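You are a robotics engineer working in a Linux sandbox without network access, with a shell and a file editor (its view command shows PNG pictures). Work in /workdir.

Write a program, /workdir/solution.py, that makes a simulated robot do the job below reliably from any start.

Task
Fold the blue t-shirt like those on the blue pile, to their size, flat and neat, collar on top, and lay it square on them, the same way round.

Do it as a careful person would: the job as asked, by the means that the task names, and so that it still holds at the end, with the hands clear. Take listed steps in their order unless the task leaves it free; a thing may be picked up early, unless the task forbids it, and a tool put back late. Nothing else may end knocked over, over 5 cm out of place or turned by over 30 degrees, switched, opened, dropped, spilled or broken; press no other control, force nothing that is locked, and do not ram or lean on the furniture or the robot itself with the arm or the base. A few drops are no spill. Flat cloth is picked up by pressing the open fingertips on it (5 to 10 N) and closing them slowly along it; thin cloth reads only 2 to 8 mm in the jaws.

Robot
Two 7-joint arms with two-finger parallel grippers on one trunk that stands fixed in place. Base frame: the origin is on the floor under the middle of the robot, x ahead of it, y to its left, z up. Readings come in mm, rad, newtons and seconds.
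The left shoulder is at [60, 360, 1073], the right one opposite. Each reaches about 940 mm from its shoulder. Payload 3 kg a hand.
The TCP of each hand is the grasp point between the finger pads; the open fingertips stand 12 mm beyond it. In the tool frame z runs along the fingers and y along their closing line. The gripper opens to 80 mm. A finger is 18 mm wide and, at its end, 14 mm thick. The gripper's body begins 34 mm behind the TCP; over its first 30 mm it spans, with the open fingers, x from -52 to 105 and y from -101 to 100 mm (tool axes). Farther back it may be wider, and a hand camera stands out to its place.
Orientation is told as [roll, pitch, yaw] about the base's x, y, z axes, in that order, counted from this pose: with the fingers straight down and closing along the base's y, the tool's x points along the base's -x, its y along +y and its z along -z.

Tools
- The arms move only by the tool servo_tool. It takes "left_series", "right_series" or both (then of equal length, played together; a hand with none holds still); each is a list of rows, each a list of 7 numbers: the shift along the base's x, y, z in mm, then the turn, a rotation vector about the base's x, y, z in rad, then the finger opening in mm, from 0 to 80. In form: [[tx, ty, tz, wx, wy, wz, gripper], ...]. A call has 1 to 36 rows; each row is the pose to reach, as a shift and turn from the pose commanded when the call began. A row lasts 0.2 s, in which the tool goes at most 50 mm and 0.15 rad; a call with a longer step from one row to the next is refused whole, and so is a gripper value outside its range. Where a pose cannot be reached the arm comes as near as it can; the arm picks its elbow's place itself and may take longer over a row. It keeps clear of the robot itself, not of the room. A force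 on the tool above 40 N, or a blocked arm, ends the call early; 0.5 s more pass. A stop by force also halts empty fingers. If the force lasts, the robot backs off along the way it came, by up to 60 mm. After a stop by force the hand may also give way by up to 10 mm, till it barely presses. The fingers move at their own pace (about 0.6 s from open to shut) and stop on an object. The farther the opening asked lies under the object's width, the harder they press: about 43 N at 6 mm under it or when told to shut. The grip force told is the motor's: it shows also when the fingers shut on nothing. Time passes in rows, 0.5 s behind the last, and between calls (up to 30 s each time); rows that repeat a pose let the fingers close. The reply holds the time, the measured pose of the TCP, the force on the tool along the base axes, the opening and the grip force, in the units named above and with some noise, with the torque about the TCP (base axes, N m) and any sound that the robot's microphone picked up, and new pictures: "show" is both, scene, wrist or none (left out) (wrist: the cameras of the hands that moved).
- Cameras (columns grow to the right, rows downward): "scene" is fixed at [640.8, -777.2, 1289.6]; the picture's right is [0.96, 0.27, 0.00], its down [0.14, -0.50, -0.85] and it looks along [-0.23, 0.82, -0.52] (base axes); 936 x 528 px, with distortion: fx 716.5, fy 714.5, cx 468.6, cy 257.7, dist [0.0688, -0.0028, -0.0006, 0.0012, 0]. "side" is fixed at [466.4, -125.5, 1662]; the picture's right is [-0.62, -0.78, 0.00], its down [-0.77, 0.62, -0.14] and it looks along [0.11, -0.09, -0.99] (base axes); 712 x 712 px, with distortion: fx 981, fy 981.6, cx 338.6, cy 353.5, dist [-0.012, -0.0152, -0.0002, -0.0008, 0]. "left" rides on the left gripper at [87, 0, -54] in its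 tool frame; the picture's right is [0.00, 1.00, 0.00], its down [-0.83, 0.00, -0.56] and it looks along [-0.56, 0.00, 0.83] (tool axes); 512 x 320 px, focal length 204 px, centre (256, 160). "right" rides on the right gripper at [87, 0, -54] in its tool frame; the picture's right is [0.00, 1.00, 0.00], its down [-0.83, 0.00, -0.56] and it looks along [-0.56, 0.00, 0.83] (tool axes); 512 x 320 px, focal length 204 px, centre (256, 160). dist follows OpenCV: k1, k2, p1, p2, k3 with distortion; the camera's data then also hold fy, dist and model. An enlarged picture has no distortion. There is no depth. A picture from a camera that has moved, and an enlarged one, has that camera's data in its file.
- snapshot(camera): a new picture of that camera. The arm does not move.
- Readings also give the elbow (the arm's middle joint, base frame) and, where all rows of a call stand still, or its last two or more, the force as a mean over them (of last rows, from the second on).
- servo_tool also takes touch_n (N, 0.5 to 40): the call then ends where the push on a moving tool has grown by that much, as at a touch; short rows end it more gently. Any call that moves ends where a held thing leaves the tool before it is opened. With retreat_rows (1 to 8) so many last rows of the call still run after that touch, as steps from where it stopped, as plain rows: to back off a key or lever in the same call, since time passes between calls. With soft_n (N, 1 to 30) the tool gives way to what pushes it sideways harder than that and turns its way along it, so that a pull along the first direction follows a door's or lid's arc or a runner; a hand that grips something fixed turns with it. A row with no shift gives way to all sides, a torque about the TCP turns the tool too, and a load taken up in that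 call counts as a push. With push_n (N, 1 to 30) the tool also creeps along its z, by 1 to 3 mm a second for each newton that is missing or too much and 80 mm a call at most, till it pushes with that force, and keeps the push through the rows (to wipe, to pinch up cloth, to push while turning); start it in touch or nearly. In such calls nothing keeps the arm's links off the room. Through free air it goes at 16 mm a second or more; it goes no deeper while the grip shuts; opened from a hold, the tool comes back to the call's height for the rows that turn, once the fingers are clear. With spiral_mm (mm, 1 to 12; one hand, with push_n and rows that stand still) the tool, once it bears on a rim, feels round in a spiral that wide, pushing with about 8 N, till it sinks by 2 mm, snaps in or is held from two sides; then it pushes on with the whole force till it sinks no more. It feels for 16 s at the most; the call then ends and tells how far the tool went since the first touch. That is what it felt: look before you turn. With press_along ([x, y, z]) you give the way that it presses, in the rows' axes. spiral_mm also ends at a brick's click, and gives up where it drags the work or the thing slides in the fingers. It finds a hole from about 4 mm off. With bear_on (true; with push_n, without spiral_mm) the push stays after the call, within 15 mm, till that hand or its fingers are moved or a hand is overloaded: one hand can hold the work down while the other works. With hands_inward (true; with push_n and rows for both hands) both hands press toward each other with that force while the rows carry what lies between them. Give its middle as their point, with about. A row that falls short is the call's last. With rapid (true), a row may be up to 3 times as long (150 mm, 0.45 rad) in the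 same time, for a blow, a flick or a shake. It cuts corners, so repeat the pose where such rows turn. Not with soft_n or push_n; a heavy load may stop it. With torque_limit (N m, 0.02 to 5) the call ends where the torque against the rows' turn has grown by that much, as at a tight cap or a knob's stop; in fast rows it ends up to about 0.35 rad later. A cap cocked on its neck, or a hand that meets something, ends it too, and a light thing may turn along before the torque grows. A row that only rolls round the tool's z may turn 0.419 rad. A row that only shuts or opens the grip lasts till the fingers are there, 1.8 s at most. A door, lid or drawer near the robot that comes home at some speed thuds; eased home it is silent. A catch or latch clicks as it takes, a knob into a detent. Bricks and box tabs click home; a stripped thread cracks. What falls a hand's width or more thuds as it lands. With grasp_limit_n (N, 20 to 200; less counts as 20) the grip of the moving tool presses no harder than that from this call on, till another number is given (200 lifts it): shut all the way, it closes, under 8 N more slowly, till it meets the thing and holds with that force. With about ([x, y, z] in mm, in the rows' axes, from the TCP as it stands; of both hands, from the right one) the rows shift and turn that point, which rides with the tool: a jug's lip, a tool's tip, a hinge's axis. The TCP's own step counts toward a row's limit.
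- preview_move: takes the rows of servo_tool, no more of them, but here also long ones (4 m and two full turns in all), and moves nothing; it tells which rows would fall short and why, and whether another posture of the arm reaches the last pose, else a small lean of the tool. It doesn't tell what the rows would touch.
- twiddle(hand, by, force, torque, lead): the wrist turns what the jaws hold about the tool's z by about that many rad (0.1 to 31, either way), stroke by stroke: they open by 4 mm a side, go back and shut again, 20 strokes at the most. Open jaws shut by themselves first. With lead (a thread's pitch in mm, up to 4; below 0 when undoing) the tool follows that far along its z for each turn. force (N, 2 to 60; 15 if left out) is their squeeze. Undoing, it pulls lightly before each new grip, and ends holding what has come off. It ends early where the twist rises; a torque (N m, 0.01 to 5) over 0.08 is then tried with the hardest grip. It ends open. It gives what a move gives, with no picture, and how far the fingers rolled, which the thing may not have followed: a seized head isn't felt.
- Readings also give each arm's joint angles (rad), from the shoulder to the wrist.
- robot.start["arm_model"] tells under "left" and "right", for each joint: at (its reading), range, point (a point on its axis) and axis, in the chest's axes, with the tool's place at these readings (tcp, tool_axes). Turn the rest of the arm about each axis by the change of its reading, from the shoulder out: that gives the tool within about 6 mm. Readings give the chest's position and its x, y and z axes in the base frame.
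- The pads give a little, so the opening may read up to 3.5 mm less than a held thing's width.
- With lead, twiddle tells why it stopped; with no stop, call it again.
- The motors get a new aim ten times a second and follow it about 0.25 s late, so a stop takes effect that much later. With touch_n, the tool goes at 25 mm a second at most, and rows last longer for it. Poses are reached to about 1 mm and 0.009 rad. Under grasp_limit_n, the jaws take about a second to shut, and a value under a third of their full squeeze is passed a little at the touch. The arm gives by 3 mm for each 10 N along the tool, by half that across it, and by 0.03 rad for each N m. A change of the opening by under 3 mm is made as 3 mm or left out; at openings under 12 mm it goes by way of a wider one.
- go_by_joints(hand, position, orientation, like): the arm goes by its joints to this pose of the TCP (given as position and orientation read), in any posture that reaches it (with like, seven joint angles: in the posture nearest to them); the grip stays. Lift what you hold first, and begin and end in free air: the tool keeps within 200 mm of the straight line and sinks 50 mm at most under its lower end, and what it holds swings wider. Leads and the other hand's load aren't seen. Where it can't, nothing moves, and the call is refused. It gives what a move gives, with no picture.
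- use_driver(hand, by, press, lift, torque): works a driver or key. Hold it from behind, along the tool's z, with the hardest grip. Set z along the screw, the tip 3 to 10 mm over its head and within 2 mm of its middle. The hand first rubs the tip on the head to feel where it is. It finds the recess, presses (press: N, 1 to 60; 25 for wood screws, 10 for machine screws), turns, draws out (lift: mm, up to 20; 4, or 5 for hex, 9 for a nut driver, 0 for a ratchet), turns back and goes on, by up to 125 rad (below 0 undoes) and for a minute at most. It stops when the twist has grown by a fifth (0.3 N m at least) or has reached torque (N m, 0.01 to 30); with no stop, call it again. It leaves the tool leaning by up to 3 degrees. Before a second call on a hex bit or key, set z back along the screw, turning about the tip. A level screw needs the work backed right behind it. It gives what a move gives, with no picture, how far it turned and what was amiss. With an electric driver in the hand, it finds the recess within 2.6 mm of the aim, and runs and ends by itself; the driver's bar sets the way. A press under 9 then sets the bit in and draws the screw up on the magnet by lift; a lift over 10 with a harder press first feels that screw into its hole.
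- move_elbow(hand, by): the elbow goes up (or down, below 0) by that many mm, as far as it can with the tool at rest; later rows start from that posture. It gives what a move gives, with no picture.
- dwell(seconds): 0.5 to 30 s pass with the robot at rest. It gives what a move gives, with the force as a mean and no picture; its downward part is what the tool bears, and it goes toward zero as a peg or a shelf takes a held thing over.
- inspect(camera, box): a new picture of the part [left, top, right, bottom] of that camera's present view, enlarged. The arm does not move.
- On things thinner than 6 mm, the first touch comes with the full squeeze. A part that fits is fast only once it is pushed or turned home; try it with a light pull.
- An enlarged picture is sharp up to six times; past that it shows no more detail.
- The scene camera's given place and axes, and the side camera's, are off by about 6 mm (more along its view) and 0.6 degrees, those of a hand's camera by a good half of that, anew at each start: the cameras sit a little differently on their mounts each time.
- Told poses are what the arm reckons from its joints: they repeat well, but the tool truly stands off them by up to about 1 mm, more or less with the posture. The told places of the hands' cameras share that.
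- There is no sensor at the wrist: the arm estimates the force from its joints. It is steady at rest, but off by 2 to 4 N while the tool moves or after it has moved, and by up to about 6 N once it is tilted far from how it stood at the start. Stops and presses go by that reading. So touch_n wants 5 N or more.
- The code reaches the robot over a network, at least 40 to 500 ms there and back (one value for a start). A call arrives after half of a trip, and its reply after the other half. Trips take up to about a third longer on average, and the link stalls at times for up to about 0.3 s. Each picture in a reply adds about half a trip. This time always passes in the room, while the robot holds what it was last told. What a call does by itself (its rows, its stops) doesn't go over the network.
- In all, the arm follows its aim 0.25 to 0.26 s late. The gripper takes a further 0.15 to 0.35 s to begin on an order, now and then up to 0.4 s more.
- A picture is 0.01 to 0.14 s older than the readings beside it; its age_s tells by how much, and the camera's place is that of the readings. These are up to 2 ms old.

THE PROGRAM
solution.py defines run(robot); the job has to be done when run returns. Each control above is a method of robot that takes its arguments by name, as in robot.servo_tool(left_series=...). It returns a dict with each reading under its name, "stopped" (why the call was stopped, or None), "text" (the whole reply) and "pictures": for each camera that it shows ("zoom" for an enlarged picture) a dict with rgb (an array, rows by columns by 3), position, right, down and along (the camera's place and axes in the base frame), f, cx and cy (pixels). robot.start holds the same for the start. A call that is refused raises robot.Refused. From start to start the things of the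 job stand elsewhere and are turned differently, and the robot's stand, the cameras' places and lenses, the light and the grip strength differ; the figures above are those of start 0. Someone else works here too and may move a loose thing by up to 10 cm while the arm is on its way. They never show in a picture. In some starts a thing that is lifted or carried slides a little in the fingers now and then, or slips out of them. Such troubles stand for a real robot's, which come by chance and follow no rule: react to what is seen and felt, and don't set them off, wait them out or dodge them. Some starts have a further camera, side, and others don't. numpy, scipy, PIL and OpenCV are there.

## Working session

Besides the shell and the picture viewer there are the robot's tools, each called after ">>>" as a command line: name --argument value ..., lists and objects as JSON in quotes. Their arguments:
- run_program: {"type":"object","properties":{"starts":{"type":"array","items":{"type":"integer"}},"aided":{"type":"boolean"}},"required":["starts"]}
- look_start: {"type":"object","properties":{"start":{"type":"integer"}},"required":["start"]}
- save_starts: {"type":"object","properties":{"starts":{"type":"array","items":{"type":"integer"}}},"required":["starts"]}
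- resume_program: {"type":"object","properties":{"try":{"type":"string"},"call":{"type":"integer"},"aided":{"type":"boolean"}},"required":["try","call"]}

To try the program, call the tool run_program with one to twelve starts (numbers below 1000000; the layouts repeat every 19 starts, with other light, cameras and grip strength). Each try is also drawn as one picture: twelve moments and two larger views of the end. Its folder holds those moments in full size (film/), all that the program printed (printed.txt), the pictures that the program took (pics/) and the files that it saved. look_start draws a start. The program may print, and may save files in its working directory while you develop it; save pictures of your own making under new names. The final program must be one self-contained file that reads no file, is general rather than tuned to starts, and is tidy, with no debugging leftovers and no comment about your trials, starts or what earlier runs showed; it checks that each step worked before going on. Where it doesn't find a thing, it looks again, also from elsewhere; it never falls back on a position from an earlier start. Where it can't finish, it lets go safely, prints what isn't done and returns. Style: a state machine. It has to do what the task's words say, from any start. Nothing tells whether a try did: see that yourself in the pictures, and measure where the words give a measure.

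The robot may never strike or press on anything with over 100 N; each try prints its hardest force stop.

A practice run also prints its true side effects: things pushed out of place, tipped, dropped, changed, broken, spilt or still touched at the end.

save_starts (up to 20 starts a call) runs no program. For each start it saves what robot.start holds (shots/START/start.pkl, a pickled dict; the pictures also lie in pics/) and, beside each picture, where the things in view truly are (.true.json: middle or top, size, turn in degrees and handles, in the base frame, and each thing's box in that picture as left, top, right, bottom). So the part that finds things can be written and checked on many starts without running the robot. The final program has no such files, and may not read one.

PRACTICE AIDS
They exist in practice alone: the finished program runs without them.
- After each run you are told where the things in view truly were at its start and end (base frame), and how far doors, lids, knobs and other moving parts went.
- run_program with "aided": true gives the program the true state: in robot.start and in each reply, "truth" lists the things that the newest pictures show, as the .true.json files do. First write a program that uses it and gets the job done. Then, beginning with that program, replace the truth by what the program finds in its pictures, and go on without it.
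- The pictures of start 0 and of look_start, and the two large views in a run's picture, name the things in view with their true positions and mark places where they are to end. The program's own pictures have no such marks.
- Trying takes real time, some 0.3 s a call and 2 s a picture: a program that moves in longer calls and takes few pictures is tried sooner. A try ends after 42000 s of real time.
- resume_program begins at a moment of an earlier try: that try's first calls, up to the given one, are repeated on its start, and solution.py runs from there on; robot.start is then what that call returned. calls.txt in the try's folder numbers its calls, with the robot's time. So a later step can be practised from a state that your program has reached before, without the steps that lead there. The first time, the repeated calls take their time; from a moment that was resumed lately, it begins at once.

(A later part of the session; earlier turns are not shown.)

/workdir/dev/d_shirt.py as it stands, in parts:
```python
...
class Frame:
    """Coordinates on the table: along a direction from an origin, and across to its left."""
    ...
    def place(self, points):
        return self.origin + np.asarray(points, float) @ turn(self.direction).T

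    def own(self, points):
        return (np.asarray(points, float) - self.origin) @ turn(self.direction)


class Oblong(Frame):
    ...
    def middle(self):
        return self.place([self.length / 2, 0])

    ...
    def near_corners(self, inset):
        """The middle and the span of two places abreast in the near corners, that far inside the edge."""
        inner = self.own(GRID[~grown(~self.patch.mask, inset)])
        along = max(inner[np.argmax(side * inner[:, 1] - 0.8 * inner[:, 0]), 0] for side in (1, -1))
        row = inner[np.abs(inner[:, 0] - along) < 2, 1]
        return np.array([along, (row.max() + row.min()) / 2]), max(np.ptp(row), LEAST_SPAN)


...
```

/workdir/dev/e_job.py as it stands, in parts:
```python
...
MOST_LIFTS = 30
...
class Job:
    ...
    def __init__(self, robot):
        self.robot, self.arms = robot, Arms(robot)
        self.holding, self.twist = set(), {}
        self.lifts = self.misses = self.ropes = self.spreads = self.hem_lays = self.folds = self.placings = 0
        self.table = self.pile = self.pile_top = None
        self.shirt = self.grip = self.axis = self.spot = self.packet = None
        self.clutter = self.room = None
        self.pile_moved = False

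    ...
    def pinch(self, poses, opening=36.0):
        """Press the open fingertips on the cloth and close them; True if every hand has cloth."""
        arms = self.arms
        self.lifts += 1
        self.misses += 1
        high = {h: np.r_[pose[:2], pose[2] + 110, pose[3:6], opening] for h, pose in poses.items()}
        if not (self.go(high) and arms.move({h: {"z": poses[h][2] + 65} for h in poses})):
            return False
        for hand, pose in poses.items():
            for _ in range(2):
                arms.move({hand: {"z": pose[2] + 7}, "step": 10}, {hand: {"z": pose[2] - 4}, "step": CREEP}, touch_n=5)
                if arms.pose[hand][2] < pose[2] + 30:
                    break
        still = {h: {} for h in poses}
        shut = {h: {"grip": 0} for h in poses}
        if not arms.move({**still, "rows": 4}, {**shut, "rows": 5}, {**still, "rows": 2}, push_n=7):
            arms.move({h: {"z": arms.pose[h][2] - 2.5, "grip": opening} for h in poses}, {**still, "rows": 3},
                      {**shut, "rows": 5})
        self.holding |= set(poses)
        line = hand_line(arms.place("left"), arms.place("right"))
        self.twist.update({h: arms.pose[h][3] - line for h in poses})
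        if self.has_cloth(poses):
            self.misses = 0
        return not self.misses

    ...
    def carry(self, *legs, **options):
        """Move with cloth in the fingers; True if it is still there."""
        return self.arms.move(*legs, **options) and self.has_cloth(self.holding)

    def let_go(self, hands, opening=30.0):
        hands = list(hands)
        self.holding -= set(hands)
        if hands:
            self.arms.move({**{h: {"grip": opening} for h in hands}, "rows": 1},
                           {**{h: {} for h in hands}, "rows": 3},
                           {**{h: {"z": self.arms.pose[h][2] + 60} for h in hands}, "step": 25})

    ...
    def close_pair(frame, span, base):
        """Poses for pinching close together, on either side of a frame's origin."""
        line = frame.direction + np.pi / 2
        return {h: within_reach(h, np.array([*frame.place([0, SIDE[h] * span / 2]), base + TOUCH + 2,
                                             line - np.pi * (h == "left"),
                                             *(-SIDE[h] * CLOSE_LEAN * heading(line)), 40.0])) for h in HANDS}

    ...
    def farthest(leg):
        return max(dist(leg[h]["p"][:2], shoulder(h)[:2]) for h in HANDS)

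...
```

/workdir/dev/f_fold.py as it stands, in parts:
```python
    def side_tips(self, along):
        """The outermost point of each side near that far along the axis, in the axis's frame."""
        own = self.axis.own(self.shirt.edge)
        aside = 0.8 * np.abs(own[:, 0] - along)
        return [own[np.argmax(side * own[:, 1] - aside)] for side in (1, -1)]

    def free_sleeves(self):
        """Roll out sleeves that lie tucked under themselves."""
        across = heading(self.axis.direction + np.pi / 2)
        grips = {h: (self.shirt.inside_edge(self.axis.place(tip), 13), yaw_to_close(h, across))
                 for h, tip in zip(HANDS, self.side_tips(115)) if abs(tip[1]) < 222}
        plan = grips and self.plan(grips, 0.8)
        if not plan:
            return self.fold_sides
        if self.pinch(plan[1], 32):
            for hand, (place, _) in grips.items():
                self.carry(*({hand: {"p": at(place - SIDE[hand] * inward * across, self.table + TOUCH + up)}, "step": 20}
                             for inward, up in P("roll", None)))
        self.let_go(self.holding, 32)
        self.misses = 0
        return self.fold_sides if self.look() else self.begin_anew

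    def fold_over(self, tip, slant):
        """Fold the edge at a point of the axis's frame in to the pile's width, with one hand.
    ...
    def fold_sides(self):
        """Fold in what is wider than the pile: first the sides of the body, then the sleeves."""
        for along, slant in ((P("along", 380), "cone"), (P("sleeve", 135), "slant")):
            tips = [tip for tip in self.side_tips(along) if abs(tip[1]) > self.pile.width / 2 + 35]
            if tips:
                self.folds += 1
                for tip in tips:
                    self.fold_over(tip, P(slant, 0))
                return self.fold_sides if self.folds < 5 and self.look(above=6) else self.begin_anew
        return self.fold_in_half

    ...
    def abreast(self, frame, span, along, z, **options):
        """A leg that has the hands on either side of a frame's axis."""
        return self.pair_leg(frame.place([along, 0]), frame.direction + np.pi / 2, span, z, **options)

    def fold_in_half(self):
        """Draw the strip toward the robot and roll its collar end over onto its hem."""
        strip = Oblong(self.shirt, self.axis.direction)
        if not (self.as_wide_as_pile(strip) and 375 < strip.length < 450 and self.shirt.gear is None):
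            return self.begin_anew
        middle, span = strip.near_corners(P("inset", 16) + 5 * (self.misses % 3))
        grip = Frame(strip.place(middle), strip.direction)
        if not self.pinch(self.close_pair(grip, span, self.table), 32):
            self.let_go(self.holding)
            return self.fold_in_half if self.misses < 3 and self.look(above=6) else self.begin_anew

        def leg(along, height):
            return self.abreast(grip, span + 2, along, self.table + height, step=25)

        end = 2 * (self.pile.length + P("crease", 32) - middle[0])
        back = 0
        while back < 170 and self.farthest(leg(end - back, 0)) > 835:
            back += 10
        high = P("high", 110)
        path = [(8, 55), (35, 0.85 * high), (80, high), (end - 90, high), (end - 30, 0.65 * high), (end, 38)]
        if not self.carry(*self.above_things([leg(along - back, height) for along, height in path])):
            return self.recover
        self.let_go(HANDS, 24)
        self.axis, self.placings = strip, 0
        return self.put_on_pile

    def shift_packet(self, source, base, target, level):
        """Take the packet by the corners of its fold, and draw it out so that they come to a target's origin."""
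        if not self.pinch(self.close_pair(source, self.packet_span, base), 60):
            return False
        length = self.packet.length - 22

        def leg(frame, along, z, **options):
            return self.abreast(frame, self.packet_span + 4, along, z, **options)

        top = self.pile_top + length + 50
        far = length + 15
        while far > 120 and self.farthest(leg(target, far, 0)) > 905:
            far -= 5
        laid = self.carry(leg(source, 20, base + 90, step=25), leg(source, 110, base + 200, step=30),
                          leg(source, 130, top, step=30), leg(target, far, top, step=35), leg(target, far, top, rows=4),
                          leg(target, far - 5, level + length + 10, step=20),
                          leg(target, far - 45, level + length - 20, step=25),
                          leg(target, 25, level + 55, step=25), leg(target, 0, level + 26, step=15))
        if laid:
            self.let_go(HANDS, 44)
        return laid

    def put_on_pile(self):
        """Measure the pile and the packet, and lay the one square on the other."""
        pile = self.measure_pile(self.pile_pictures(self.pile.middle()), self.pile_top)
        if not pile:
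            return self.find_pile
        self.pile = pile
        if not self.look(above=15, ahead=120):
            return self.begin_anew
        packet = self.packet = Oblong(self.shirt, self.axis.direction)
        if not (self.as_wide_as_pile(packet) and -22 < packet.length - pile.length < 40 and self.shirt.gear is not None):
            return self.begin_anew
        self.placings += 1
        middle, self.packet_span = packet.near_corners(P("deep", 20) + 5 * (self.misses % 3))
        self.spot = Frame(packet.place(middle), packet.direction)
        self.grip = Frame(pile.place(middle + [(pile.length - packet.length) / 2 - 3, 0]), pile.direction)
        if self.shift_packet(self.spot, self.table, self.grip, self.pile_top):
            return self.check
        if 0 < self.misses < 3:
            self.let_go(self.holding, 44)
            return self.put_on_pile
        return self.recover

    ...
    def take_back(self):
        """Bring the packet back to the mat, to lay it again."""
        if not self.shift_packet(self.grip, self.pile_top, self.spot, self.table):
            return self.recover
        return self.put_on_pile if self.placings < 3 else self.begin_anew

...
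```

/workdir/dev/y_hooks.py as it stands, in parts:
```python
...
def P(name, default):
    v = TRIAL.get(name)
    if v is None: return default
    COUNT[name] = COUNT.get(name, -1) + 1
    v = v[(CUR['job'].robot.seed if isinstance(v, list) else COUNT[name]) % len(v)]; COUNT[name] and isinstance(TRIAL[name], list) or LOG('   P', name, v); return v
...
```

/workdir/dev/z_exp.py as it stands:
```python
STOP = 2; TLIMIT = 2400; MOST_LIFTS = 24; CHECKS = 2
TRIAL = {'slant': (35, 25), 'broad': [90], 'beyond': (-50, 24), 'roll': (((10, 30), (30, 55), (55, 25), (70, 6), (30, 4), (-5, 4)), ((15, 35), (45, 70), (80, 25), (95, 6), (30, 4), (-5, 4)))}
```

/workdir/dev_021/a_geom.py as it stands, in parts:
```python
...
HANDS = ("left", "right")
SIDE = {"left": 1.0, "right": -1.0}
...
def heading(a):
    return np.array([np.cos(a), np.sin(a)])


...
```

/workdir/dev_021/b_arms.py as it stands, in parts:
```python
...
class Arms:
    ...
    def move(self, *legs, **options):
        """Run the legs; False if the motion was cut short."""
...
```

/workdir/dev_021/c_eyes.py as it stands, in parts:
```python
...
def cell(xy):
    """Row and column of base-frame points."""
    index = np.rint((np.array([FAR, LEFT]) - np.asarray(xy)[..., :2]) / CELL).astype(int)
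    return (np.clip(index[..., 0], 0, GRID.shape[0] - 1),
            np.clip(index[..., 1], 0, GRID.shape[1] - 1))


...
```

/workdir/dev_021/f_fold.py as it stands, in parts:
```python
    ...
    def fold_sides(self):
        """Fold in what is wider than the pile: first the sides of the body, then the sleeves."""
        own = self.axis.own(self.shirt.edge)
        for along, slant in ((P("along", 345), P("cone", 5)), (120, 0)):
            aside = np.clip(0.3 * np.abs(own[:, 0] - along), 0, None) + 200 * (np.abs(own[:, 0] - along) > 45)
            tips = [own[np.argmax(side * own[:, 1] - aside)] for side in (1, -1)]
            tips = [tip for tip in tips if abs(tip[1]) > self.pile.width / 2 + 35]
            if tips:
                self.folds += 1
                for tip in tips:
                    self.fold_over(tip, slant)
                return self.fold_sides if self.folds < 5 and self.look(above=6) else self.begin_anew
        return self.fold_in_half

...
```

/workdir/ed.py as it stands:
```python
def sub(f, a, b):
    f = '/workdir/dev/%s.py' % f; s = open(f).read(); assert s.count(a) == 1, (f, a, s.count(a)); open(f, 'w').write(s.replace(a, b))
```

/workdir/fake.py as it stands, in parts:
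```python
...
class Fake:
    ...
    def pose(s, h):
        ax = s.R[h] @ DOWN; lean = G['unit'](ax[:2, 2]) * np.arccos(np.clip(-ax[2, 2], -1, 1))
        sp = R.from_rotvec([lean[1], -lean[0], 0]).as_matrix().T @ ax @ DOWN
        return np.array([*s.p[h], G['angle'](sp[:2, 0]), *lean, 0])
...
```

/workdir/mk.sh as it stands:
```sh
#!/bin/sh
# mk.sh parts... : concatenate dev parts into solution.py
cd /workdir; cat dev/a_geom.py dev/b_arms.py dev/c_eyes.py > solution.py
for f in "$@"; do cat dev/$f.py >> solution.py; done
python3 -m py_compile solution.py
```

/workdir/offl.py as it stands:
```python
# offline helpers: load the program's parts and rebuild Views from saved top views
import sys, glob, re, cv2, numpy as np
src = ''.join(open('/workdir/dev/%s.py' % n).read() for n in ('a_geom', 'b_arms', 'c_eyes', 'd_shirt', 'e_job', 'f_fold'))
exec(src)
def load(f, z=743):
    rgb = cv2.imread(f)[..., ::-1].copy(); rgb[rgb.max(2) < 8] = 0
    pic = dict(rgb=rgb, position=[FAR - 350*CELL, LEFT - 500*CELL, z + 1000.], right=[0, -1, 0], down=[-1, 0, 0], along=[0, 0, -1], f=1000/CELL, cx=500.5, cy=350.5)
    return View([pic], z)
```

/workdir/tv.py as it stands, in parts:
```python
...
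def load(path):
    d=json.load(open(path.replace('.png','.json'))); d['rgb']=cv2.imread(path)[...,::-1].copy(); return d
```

View /workdir/v/a.jpg

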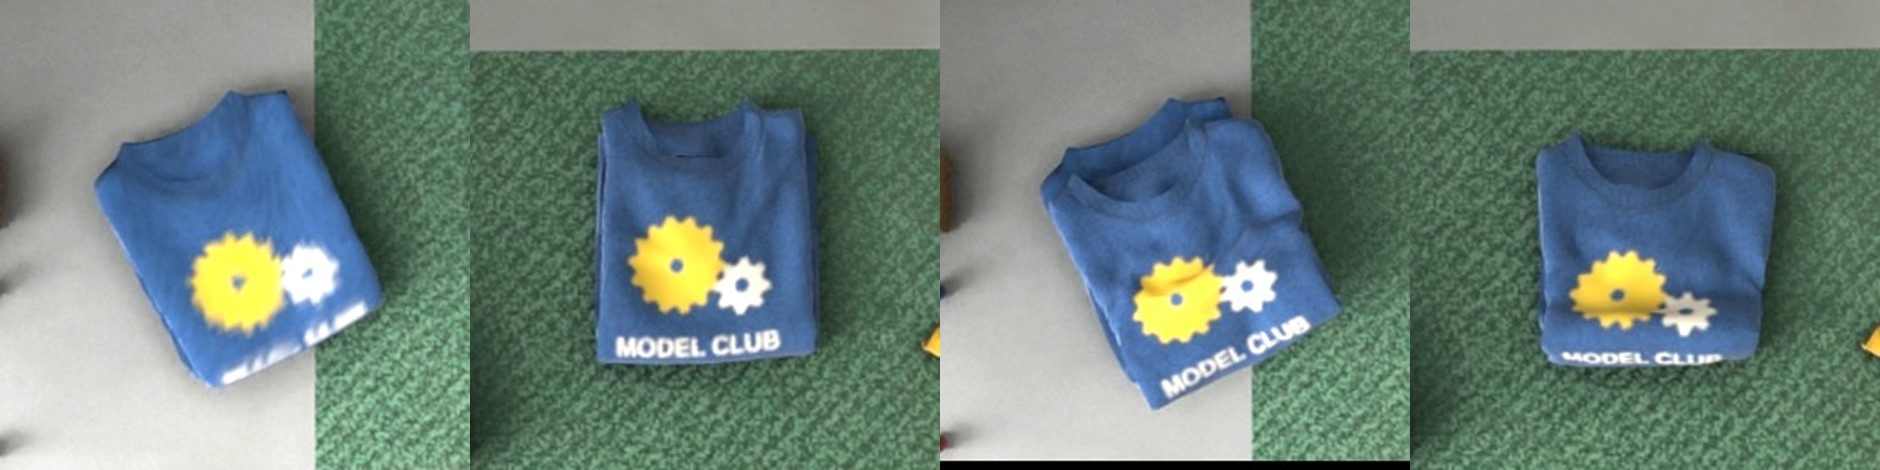

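```bash
cd /workdir; cp -r dev dev_025; cat ed.py; python3 - <<'E'
from ed import sub
s=open('dev/f_fold.py').read()
a=s.index('    def shift_packet'); b=s.index('    def put_on_pile')
s=s[:a]+'''    def shift_packet(self, source, base, target, level):
        """Take the packet by the corners of its fold and lay it on a target; the frames begin at the fold."""
        gather = P("gather", 50)
        grip = Frame(source.place([P("deep", 18) + 5 * (self.misses % 3), self.packet_hold[0]]), source.direction)
        if not self.pinch(self.close_pair(grip, self.packet_hold[1], base), gather):
            return False
        held = source.own(grip.origin) + [gather / 2, 0]
        length = self.packet.length - held[0]
        goal = Frame(target.place(held), target.direction)

        def leg(frame, along, z, lean=0.0, **options):
            leg = self.abreast(frame, self.packet_hold[1] + 2, along, z, **options)
            for hand in HANDS:
                leg[hand]["lean"] += lean * heading(frame.direction)
            return leg

        far = length + P("past", 10)
        while far > 100 and self.farthest(leg(goal, far, 0)) > 915:
            far -= 5
        lean = np.clip((self.farthest(leg(goal, far, 0)) - 790) / 150, 0, 0.75)
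        top = self.pile_top + length + 55
        path = [(1.1, 1.08, 1), (0.82, 0.93, 1), (0.5, 0.69, 0.6), (0.23, 0.42, 0.2), (0.05, 0.23, 0)]
        if not self.carry(leg(grip, 25, base + 80, step=25), leg(grip, 0.6 * length, base + length, step=30),
                          leg(grip, 0.7 * length, top, step=30), leg(goal, far, top, lean, step=35),
                          leg(goal, far, top, lean, rows=3),
                          *(leg(goal, min(along * length, far), level + up * length, part * lean, step=20)
                            for along, up, part in path),
                          leg(goal, 0, level + P("drop", 30), step=10)):
            return False
        away = leg(goal, -gather / 2, level + P("drop", 30), rows=4)
        self.arms.move({**away, **{h: {**away[h], "grip": gather} for h in HANDS}})
        self.let_go(HANDS, gather)
        return True

'''+s[b:]
open('dev/f_fold.py','w').write(s)
sub('f_fold','''        middle, self.packet_span = packet.near_corners(P("deep", 20) + 5 * (self.misses % 3))
        self.spot = Frame(packet.place(middle), packet.direction)
        self.grip = Frame(pile.place(middle + [(pile.length - packet.length) / 2 - 3, 0]), pile.direction)
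        if self.shift_packet(self.spot, self.table, self.grip, self.pile_top):''','''        middle, span = packet.near_corners(20)
        self.packet_hold = middle[1], span
        self.spot = Frame(pile.place([(pile.length - packet.length) / 2, 0]), pile.direction)
        if self.shift_packet(packet, self.table, self.spot, self.pile_top):''')
sub('f_fold','self.shift_packet(self.grip, self.pile_top, self.spot, self.table)','self.shift_packet(self.spot, self.pile_top, self.packet, self.table)')
sub('f_fold','''if abs(tip[1]) < 222}''','''
                 if abs(tip[1]) < 222 and self.room[cell(self.axis.place([104, 246 * SIDE[h]]))] > 10}''')
sub('f_fold','self.side_tips(115)) \n','self.side_tips(115))\n')
sub('f_fold','P("roll", None)','((15, 35), (45, 70), (80, 25), (95, 6), (30, 4), (-5, 4))')
sub('f_fold','''        for along, slant in ((P("along", 380), "cone"), (P("sleeve", 135), "slant")):''','''        for along, slant in ((380, 0), (135, 30)):''')
sub('f_fold','self.fold_over(tip, P(slant, 0))','self.fold_over(tip, slant)')
sub('f_fold','P("crease", 32)','P("crease", 36)')
sub('e_job','''        if not arms.move({**still, "rows": 4}, {**shut, "rows": 5}, {**still, "rows": 2}, push_n=7):
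            arms.move({h: {"z": arms.pose[h][2] - 2.5, "grip": opening} for h in poses}, {**still, "rows": 3},
                      {**shut, "rows": 5})
''','''        touched = {h: arms.pose[h][2] for h in poses}
        if not arms.move({**still, "rows": 4}, {**shut, "rows": 5}, {**still, "rows": 2}, push_n=7):
            arms.move({h: {"z": min(arms.pose[h][2], touched[h] - 2)} for h in poses}, {**still, "rows": 4})
''')
sub('e_job','self.spot = self.packet = None','self.spot = self.packet = self.packet_hold = None')
E
cat fake.py | head -80; cat synth.py
```

```text
def sub(f, a, b):
    f = '/workdir/dev/%s.py' % f; s = open(f).read(); assert s.count(a) == 1, (f, a, s.count(a)); open(f, 'w').write(s.replace(a, b))
# kinematic stand-in: python3 fake.py RUNDIR view numbers...   (views are shown in turn after each pinch)
import sys, glob, os, pickle, cv2, numpy as np
from scipy.spatial.transform import Rotation as R
D = os.path.abspath(sys.argv[1]); seq = [int(a) for a in sys.argv[2:]]
os.makedirs('/tmp/fk', exist_ok=True); os.chdir('/tmp/fk'); os.system('rm -f /tmp/fk/*')
G = {}; exec(open('/workdir/solution.py').read(), G)
DOWN = np.diag([-1., 1, -1])
class Fake:
    class Refused(Exception): pass
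    def __init__(s):
        s.p = {'left': np.array([478., 82, 1003]), 'right': np.array([375., -393, 1009])}; s.R = {h: np.eye(3) for h in s.p}; s.g = {h: 80. for h in s.p}
        s.t = 0; s.k = 0; s.mingap = 999; s.start = s.reply()
    def pose(s, h):
        ax = s.R[h] @ DOWN; lean = G['unit'](ax[:2, 2]) * np.arccos(np.clip(-ax[2, 2], -1, 1))
        sp = R.from_rotvec([lean[1], -lean[0], 0]).as_matrix().T @ ax @ DOWN
        return np.array([*s.p[h], G['angle'](sp[:2, 0]), *lean, 0])
    def reply(s, stopped=None):
        r = dict(time_s=s.t, stopped=stopped, text='', pictures={})
        for h in s.p:
            r[h+'_position'] = s.p[h].tolist(); r[h+'_orientation'] = R.from_matrix(s.R[h]).as_euler('xyz').tolist(); r[h+'_grip_width'] = max(s.g[h], 3.)
            r[h+'_elbow'] = G['balls'](h, s.pose(h))[-1, :3]; r[h+'_joint angles'] = [0]*7; r[h+'_contact_force'] = [0, 0, 0]
        return r
    def servo_tool(s, show=None, touch_n=None, push_n=None, rapid=False, **kw):
        ser = {h: np.array(kw[h+'_series']) for h in s.p if h+'_series' in kw}; p0 = dict(s.p); R0 = dict(s.R); m = 3 if rapid else 1
        if push_n: s.k = min(s.k+1, len(seq)-1)
        for h, a in ser.items():
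            assert len(a) <= 36
            st = np.linalg.norm(np.diff(np.vstack([[0]*3, a[:, :3]]), axis=0), axis=1).max(); assert st <= 50*m, ('step', st)
            rs = R.from_rotvec(np.vstack([[0]*3, a[:, 3:6]])); assert (rs[1:]*rs[:-1].inv()).magnitude().max() <= .15*m, 'turn'
        for k in range(len(next(iter(ser.values())))):
            s.t += .2
            for h, a in ser.items():
                s.p[h] = p0[h] + a[k, :3]; s.R[h] = R.from_rotvec(a[k, 3:6]).as_matrix() @ R0[h]; s.g[h] = a[k, 6]
                st = G['stretch'](h, s.pose(h))
                if not 255 < st < 712: G['LOG']('   ?? reach', h, s.p[h].round(), round(st))
            gp = G['gap'](*(G['balls'](h, s.pose(h)) for h in s.p))
            if gp < 10: G['LOG']('   ?? gap', round(gp), s.p['left'].round(), s.p['right'].round())
            if touch_n:
                for h in ser:
                    fl = 753 + (16 if G['CUR']['state'] in ('find_pile', 'check', 'lay_again') else 0)
                    if s.p[h][2] < fl: s.p[h][2] = fl; return s.reply('touch')
                if len(ser) == 2 and np.linalg.norm(s.p['left']-s.p['right']) > float(os.environ.get('SPAN', 500)): return s.reply('touch')
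        s.t += .7
        return s.reply()
    def pic(s, cam, box, zoom):
        ax = s.R[cam] @ DOWN; pos = s.p[cam] + ax @ [87, 0, -54]; rt = ax @ [0, 1, 0]; dn = ax @ [-.83, 0, -.56]; al = ax @ [-.56, 0, .83]
        dn /= np.linalg.norm(dn); al /= np.linalg.norm(al)
        f = 204*zoom; cx = (256-box[0])*zoom; cy = (160-box[1])*zoom
        u, v = np.meshgrid(np.arange((box[2]-box[0])*zoom)+.5, np.arange((box[3]-box[1])*zoom)+.5)
        ray = al + ((u-cx)/f)[..., None]*rt + ((v-cy)/f)[..., None]*dn; P = pos + ray*((743-pos[2])/np.minimum(ray[..., 2:], -1e-3))
        im = cv2.imread(glob.glob(D+'/top_%02d_*' % seq[s.k])[0])[..., ::-1].copy(); im[im.max(2) < 8] = 120
        return dict(rgb=cv2.remap(im, ((600-P[..., 1])/1.5).astype('f4'), ((1150-P[..., 0])/1.5).astype('f4'), 1, borderValue=(120,)*3), position=pos, right=rt, down=dn, along=al, f=f, cx=cx, cy=cy)
    def snapshot(s, camera): return {**s.reply(), 'pictures': {camera: s.pic(camera, [0, 0, 512, 320], 1)}}
    def inspect(s, camera, box): return {**s.reply(), 'pictures': {'zoom': s.pic(camera, box, 3)}}
    def move_elbow(s, **k): return s.reply()
G['MOST_LIFTS'] = len(seq); J = G['Job']; fs = J.find_spot; spots = []
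def spy(s, fp, *a):
    f = fs(s, fp, *a); spots.append((G['CUR']['state'], f.place(fp))); return f
J.find_spot = spy
G['run'](Fake()); print(open('log.txt').read())
out = []
for name, pts in spots:
    im = cv2.imread(glob.glob(D+'/top_03_*')[0])
    for r, c in zip(*G['cell'](pts)): cv2.circle(im, (int(c), int(r)), 4, (0, 0, 255), -1)
    cv2.putText(im, name, (150, 150), 0, 1.2, (255, 255, 255), 2); out.append(cv2.resize(im[100:660, 100:900], (330, 231), interpolation=cv2.INTER_AREA))
pickle.dump(out, open('/tmp/spots_%s.pkl' % os.path.basename(D), 'wb'))
exec(open('/workdir/offl.py').read())
import os,shutil
src,x,y,d=sys.argv[1],*map(float,sys.argv[2:5]); os.makedirs('/tmp/syn',exist_ok=True); os.system('rm -f /tmp/syn/*')
f=glob.glob(src+'/top_03*')[0]; im=cv2.imread(f); v=load(f); shutil.copy(f,'/tmp/syn/top_03_a.jpg'); shutil.copy(src+'/log.txt','/tmp/syn')
bl=blobs(v.blue,4000); b=min(bl[:2],key=lambda m:GRID[m][:,1].mean()); col=np.median(im[b],0); im[grown(b,25)]=np.median(im[v.green],0)
F=Frame([x,y],d); O=OUTLINE.copy(); O[:,1]=np.clip(O[:,1],-205,205); C=O.copy(); C[C[:,0]>400,1]*=.5
for k,o in ((4,O),(5,C),(6,[[26,-92],[0,-52],[16,0],[0,52],[26,92],[427,92],[427,-92]]),(7,[[150,-92],[150,92],[380,92],[380,-92]])):
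    a=im.copy(); a[filled(F.place(o))]=col
    if k==7: a[np.linalg.norm(GRID-F.place([230,15]),axis=2)<38]=(30,170,200)
    cv2.imwrite('/tmp/syn/top_%02d_a.jpg'%k,a)
```

```bash
cd /workdir; cat > dev/z_exp.py <<'E'
STOP = 2; TLIMIT = 2400; MOST_LIFTS = 24; CHECKS = 1; FILM = ('put_on_pile',)
E
./mk.sh d_shirt e_job f_fold x_dev y_hooks z_exp; python3 synth.py runs/021_start66 364 -31 0.03; python3 fake.py /tmp/syn 4 4 4 5 5 6 7 7 7 7 | cut -c1-200
```

```text
[0/0 #0] survey
[2/19 #7] find_pile
   pile ([624, 309], '-63.1', [179, 217], '0.90') top 780 table 740 edge 336
   pile ([629, 308], '-62.9', [188, 227], '0.90') top 756 table 740 edge 336
[3/39 #19] assess
   look 3 area 136 gear None None
   flat True fit 0.91 ([365, -31], np.float64(0.03))
[4/43 #23] free_sleeves
   pinch {'l': ([477, 163, 753], 3.0, [-3.1, -0.0, -0.0], 0), 'r': ([487, -218, 753], 3.0, [3.2, 0.2, 0.0], 0)}
   let go {'l': ([477, 168, 757], 3.0), 'r': ([487, -223, 757], 3.0)}
   look 4 area 136 gear None None
[4/69 #35] fold_sides
   pinch {'l': ([739, 128, 753], 3.0, [-3.1, -0.0, -0.0], 0)}
   let go {'l': ([742, 27, 765], 3.0)}
   pinch {'r': ([749, -167, 753], 3.0, [3.2, -0.0, -0.0], 0)}
   let go {'r': ([746, -66, 765], 3.0)}
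   look 5 area 114 gear None None
[5/102 #51] fold_sides
   pinch {'l': ([492, 160, 753], 3.0, [-3.1, -0.0, -0.0], 0)}
   let go {'l': ([468, -21, 765], 3.0)}
   pinch {'l': ([503, -214, 753], 3.0, [-3.1, 0.2, 0.0], 0)}
   let go {'l': ([468, -36, 765], 3.0)}
   look 6 area 76 gear None None
[6/137 #67] fold_sides
[6/137 #67] fold_in_half
   oblong L 425 W 183 B 185 fill 0.98 [365, -31] 0.03 91/-91 92/-91 92/-92 91/-92 91/-91 91/-91 91/-92 gear False
   pinch {'l': ([397, 45, 753], 3.0, [-1.5, 0.0, -0.2], 0), 'r': ([402, -105, 753], 3.0, [1.6, -0.0, 0.2], 0)}
   let go {'l': ([836, 60, 778], 3.0), 'r': ([841, -92, 778], 3.0)}
[6/157 #74] put_on_pile
   pile ([629, 308], '-62.9', [188, 227], '0.90') top 756 table 740 edge 336
   look 8 area 40 gear [593, -9] None
   oblong L 227 W 180 B 182 fill 1.00 [515, -26] 0.03 91/-90 90/-90 90/-90 90/-90 90/-90 89/-90 90/-91 gear [79, 15]
   pinch {'l': ([530, 45, 753], 3.0, [-1.5, 0.0, -0.2], 0), 'r': ([535, -97, 753], 3.0, [1.6, -0.0, 0.2], 0)}
   let go {'l': ([511, 329, 786], np.float64(50.0)), 'r': ([577, 201, 786], np.float64(50.0))}
[7/194 #95] check
REPORT Done: the shirt lies folded on the pile.
   CHECK along [4, -4] across [-1, -2] gear [0, -1]
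```

>>> resume_program --try "021_start66" --call 71 --aided true

```text
start 66: the program ran to its end; ended at 468 s after 117 calls; force stops 0; side effects: none; picture: runs/026_start66/film.png
truly, at the start (base frame, mm): blue t-shirt middle [538.0, 11.0, 762.0], its own corners (two of the hem, then the upper outer ends) [[488.0, -14.0, 743.0], [542.0, 17.0, 742.0], [573.0, -50.0, 741.0], [490.0, 125.0, 742.0]], the middle of its top edge [583.0, 48.0, 742.0], 22% lying open; folded blue t-shirt middle [628.0, 299.0, 771.0], turned -63.0 degrees; folded blue t-shirt middle [635.0, 304.0, 750.0], turned -66.0 degrees; yellow cloth middle [605.0, -317.0, 761.0], its own corners [[540.0, -256.0, 741.0], [494.0, -318.0, 761.0], [712.0, -394.0, 743.0], [651.0, -205.0, 743.0]], 24% lying open; wing strut middle [690.0, 525.0, 792.0], turned -90.0 degrees; blue pilot middle [578.0, 522.0, 758.0], turned -90.0 degrees; wing strut middle [690.0, 563.0, 792.0], turned -90.0 degrees; wooden propeller middle [644.0, 582.0, 768.0], turned -90.0 degrees; brass sleeve middle [578.0, 582.0, 762.0], turned -90.0 degrees; wing strut middle [690.0, 601.0, 792.0], turned -90.0 degrees; strut block middle [668.0, 582.0, 755.0], turned -90.0 degrees; wing thumb nut middle [508.0, 572.0, 746.0], turned -90.0 degrees; wing strut middle [690.0, 639.0, 792.0], turned -90.0 degrees; brass sleeve middle [578.0, 632.0, 762.0], turned -90.0 degrees
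truly, at the end (base frame, mm): blue t-shirt middle [634.0, 295.0, 797.0], its own corners (two of the hem, then the upper outer ends) [[704.0, 335.0, 792.0], [707.0, 294.0, 790.0], [667.0, 345.0, 795.0], [673.0, 296.0, 797.0]], the middle of its top edge [721.0, 343.0, 783.0], 26% lying open; red tail fin middle [428.0, 612.0, 768.0], turned -82.0 degrees; red pilot middle [438.0, 522.0, 758.0], turned -90.0 degrees; wing thumb nut middle [508.0, 572.0, 746.0], turned -90.0 degrees; wing thumb nut middle [508.0, 632.0, 746.0], turned -90.0 degrees; brass sleeve middle [578.0, 582.0, 762.0], turned -90.0 degrees; brass sleeve middle [578.0, 632.0, 762.0], turned -90.0 degrees; black engine middle [403.0, 732.0, 757.0], turned -96.0 degrees; blue pilot middle [578.0, 522.0, 758.0], turned -90.0 degrees; wooden propeller middle [644.0, 582.0, 768.0], turned -90.0 degrees
```

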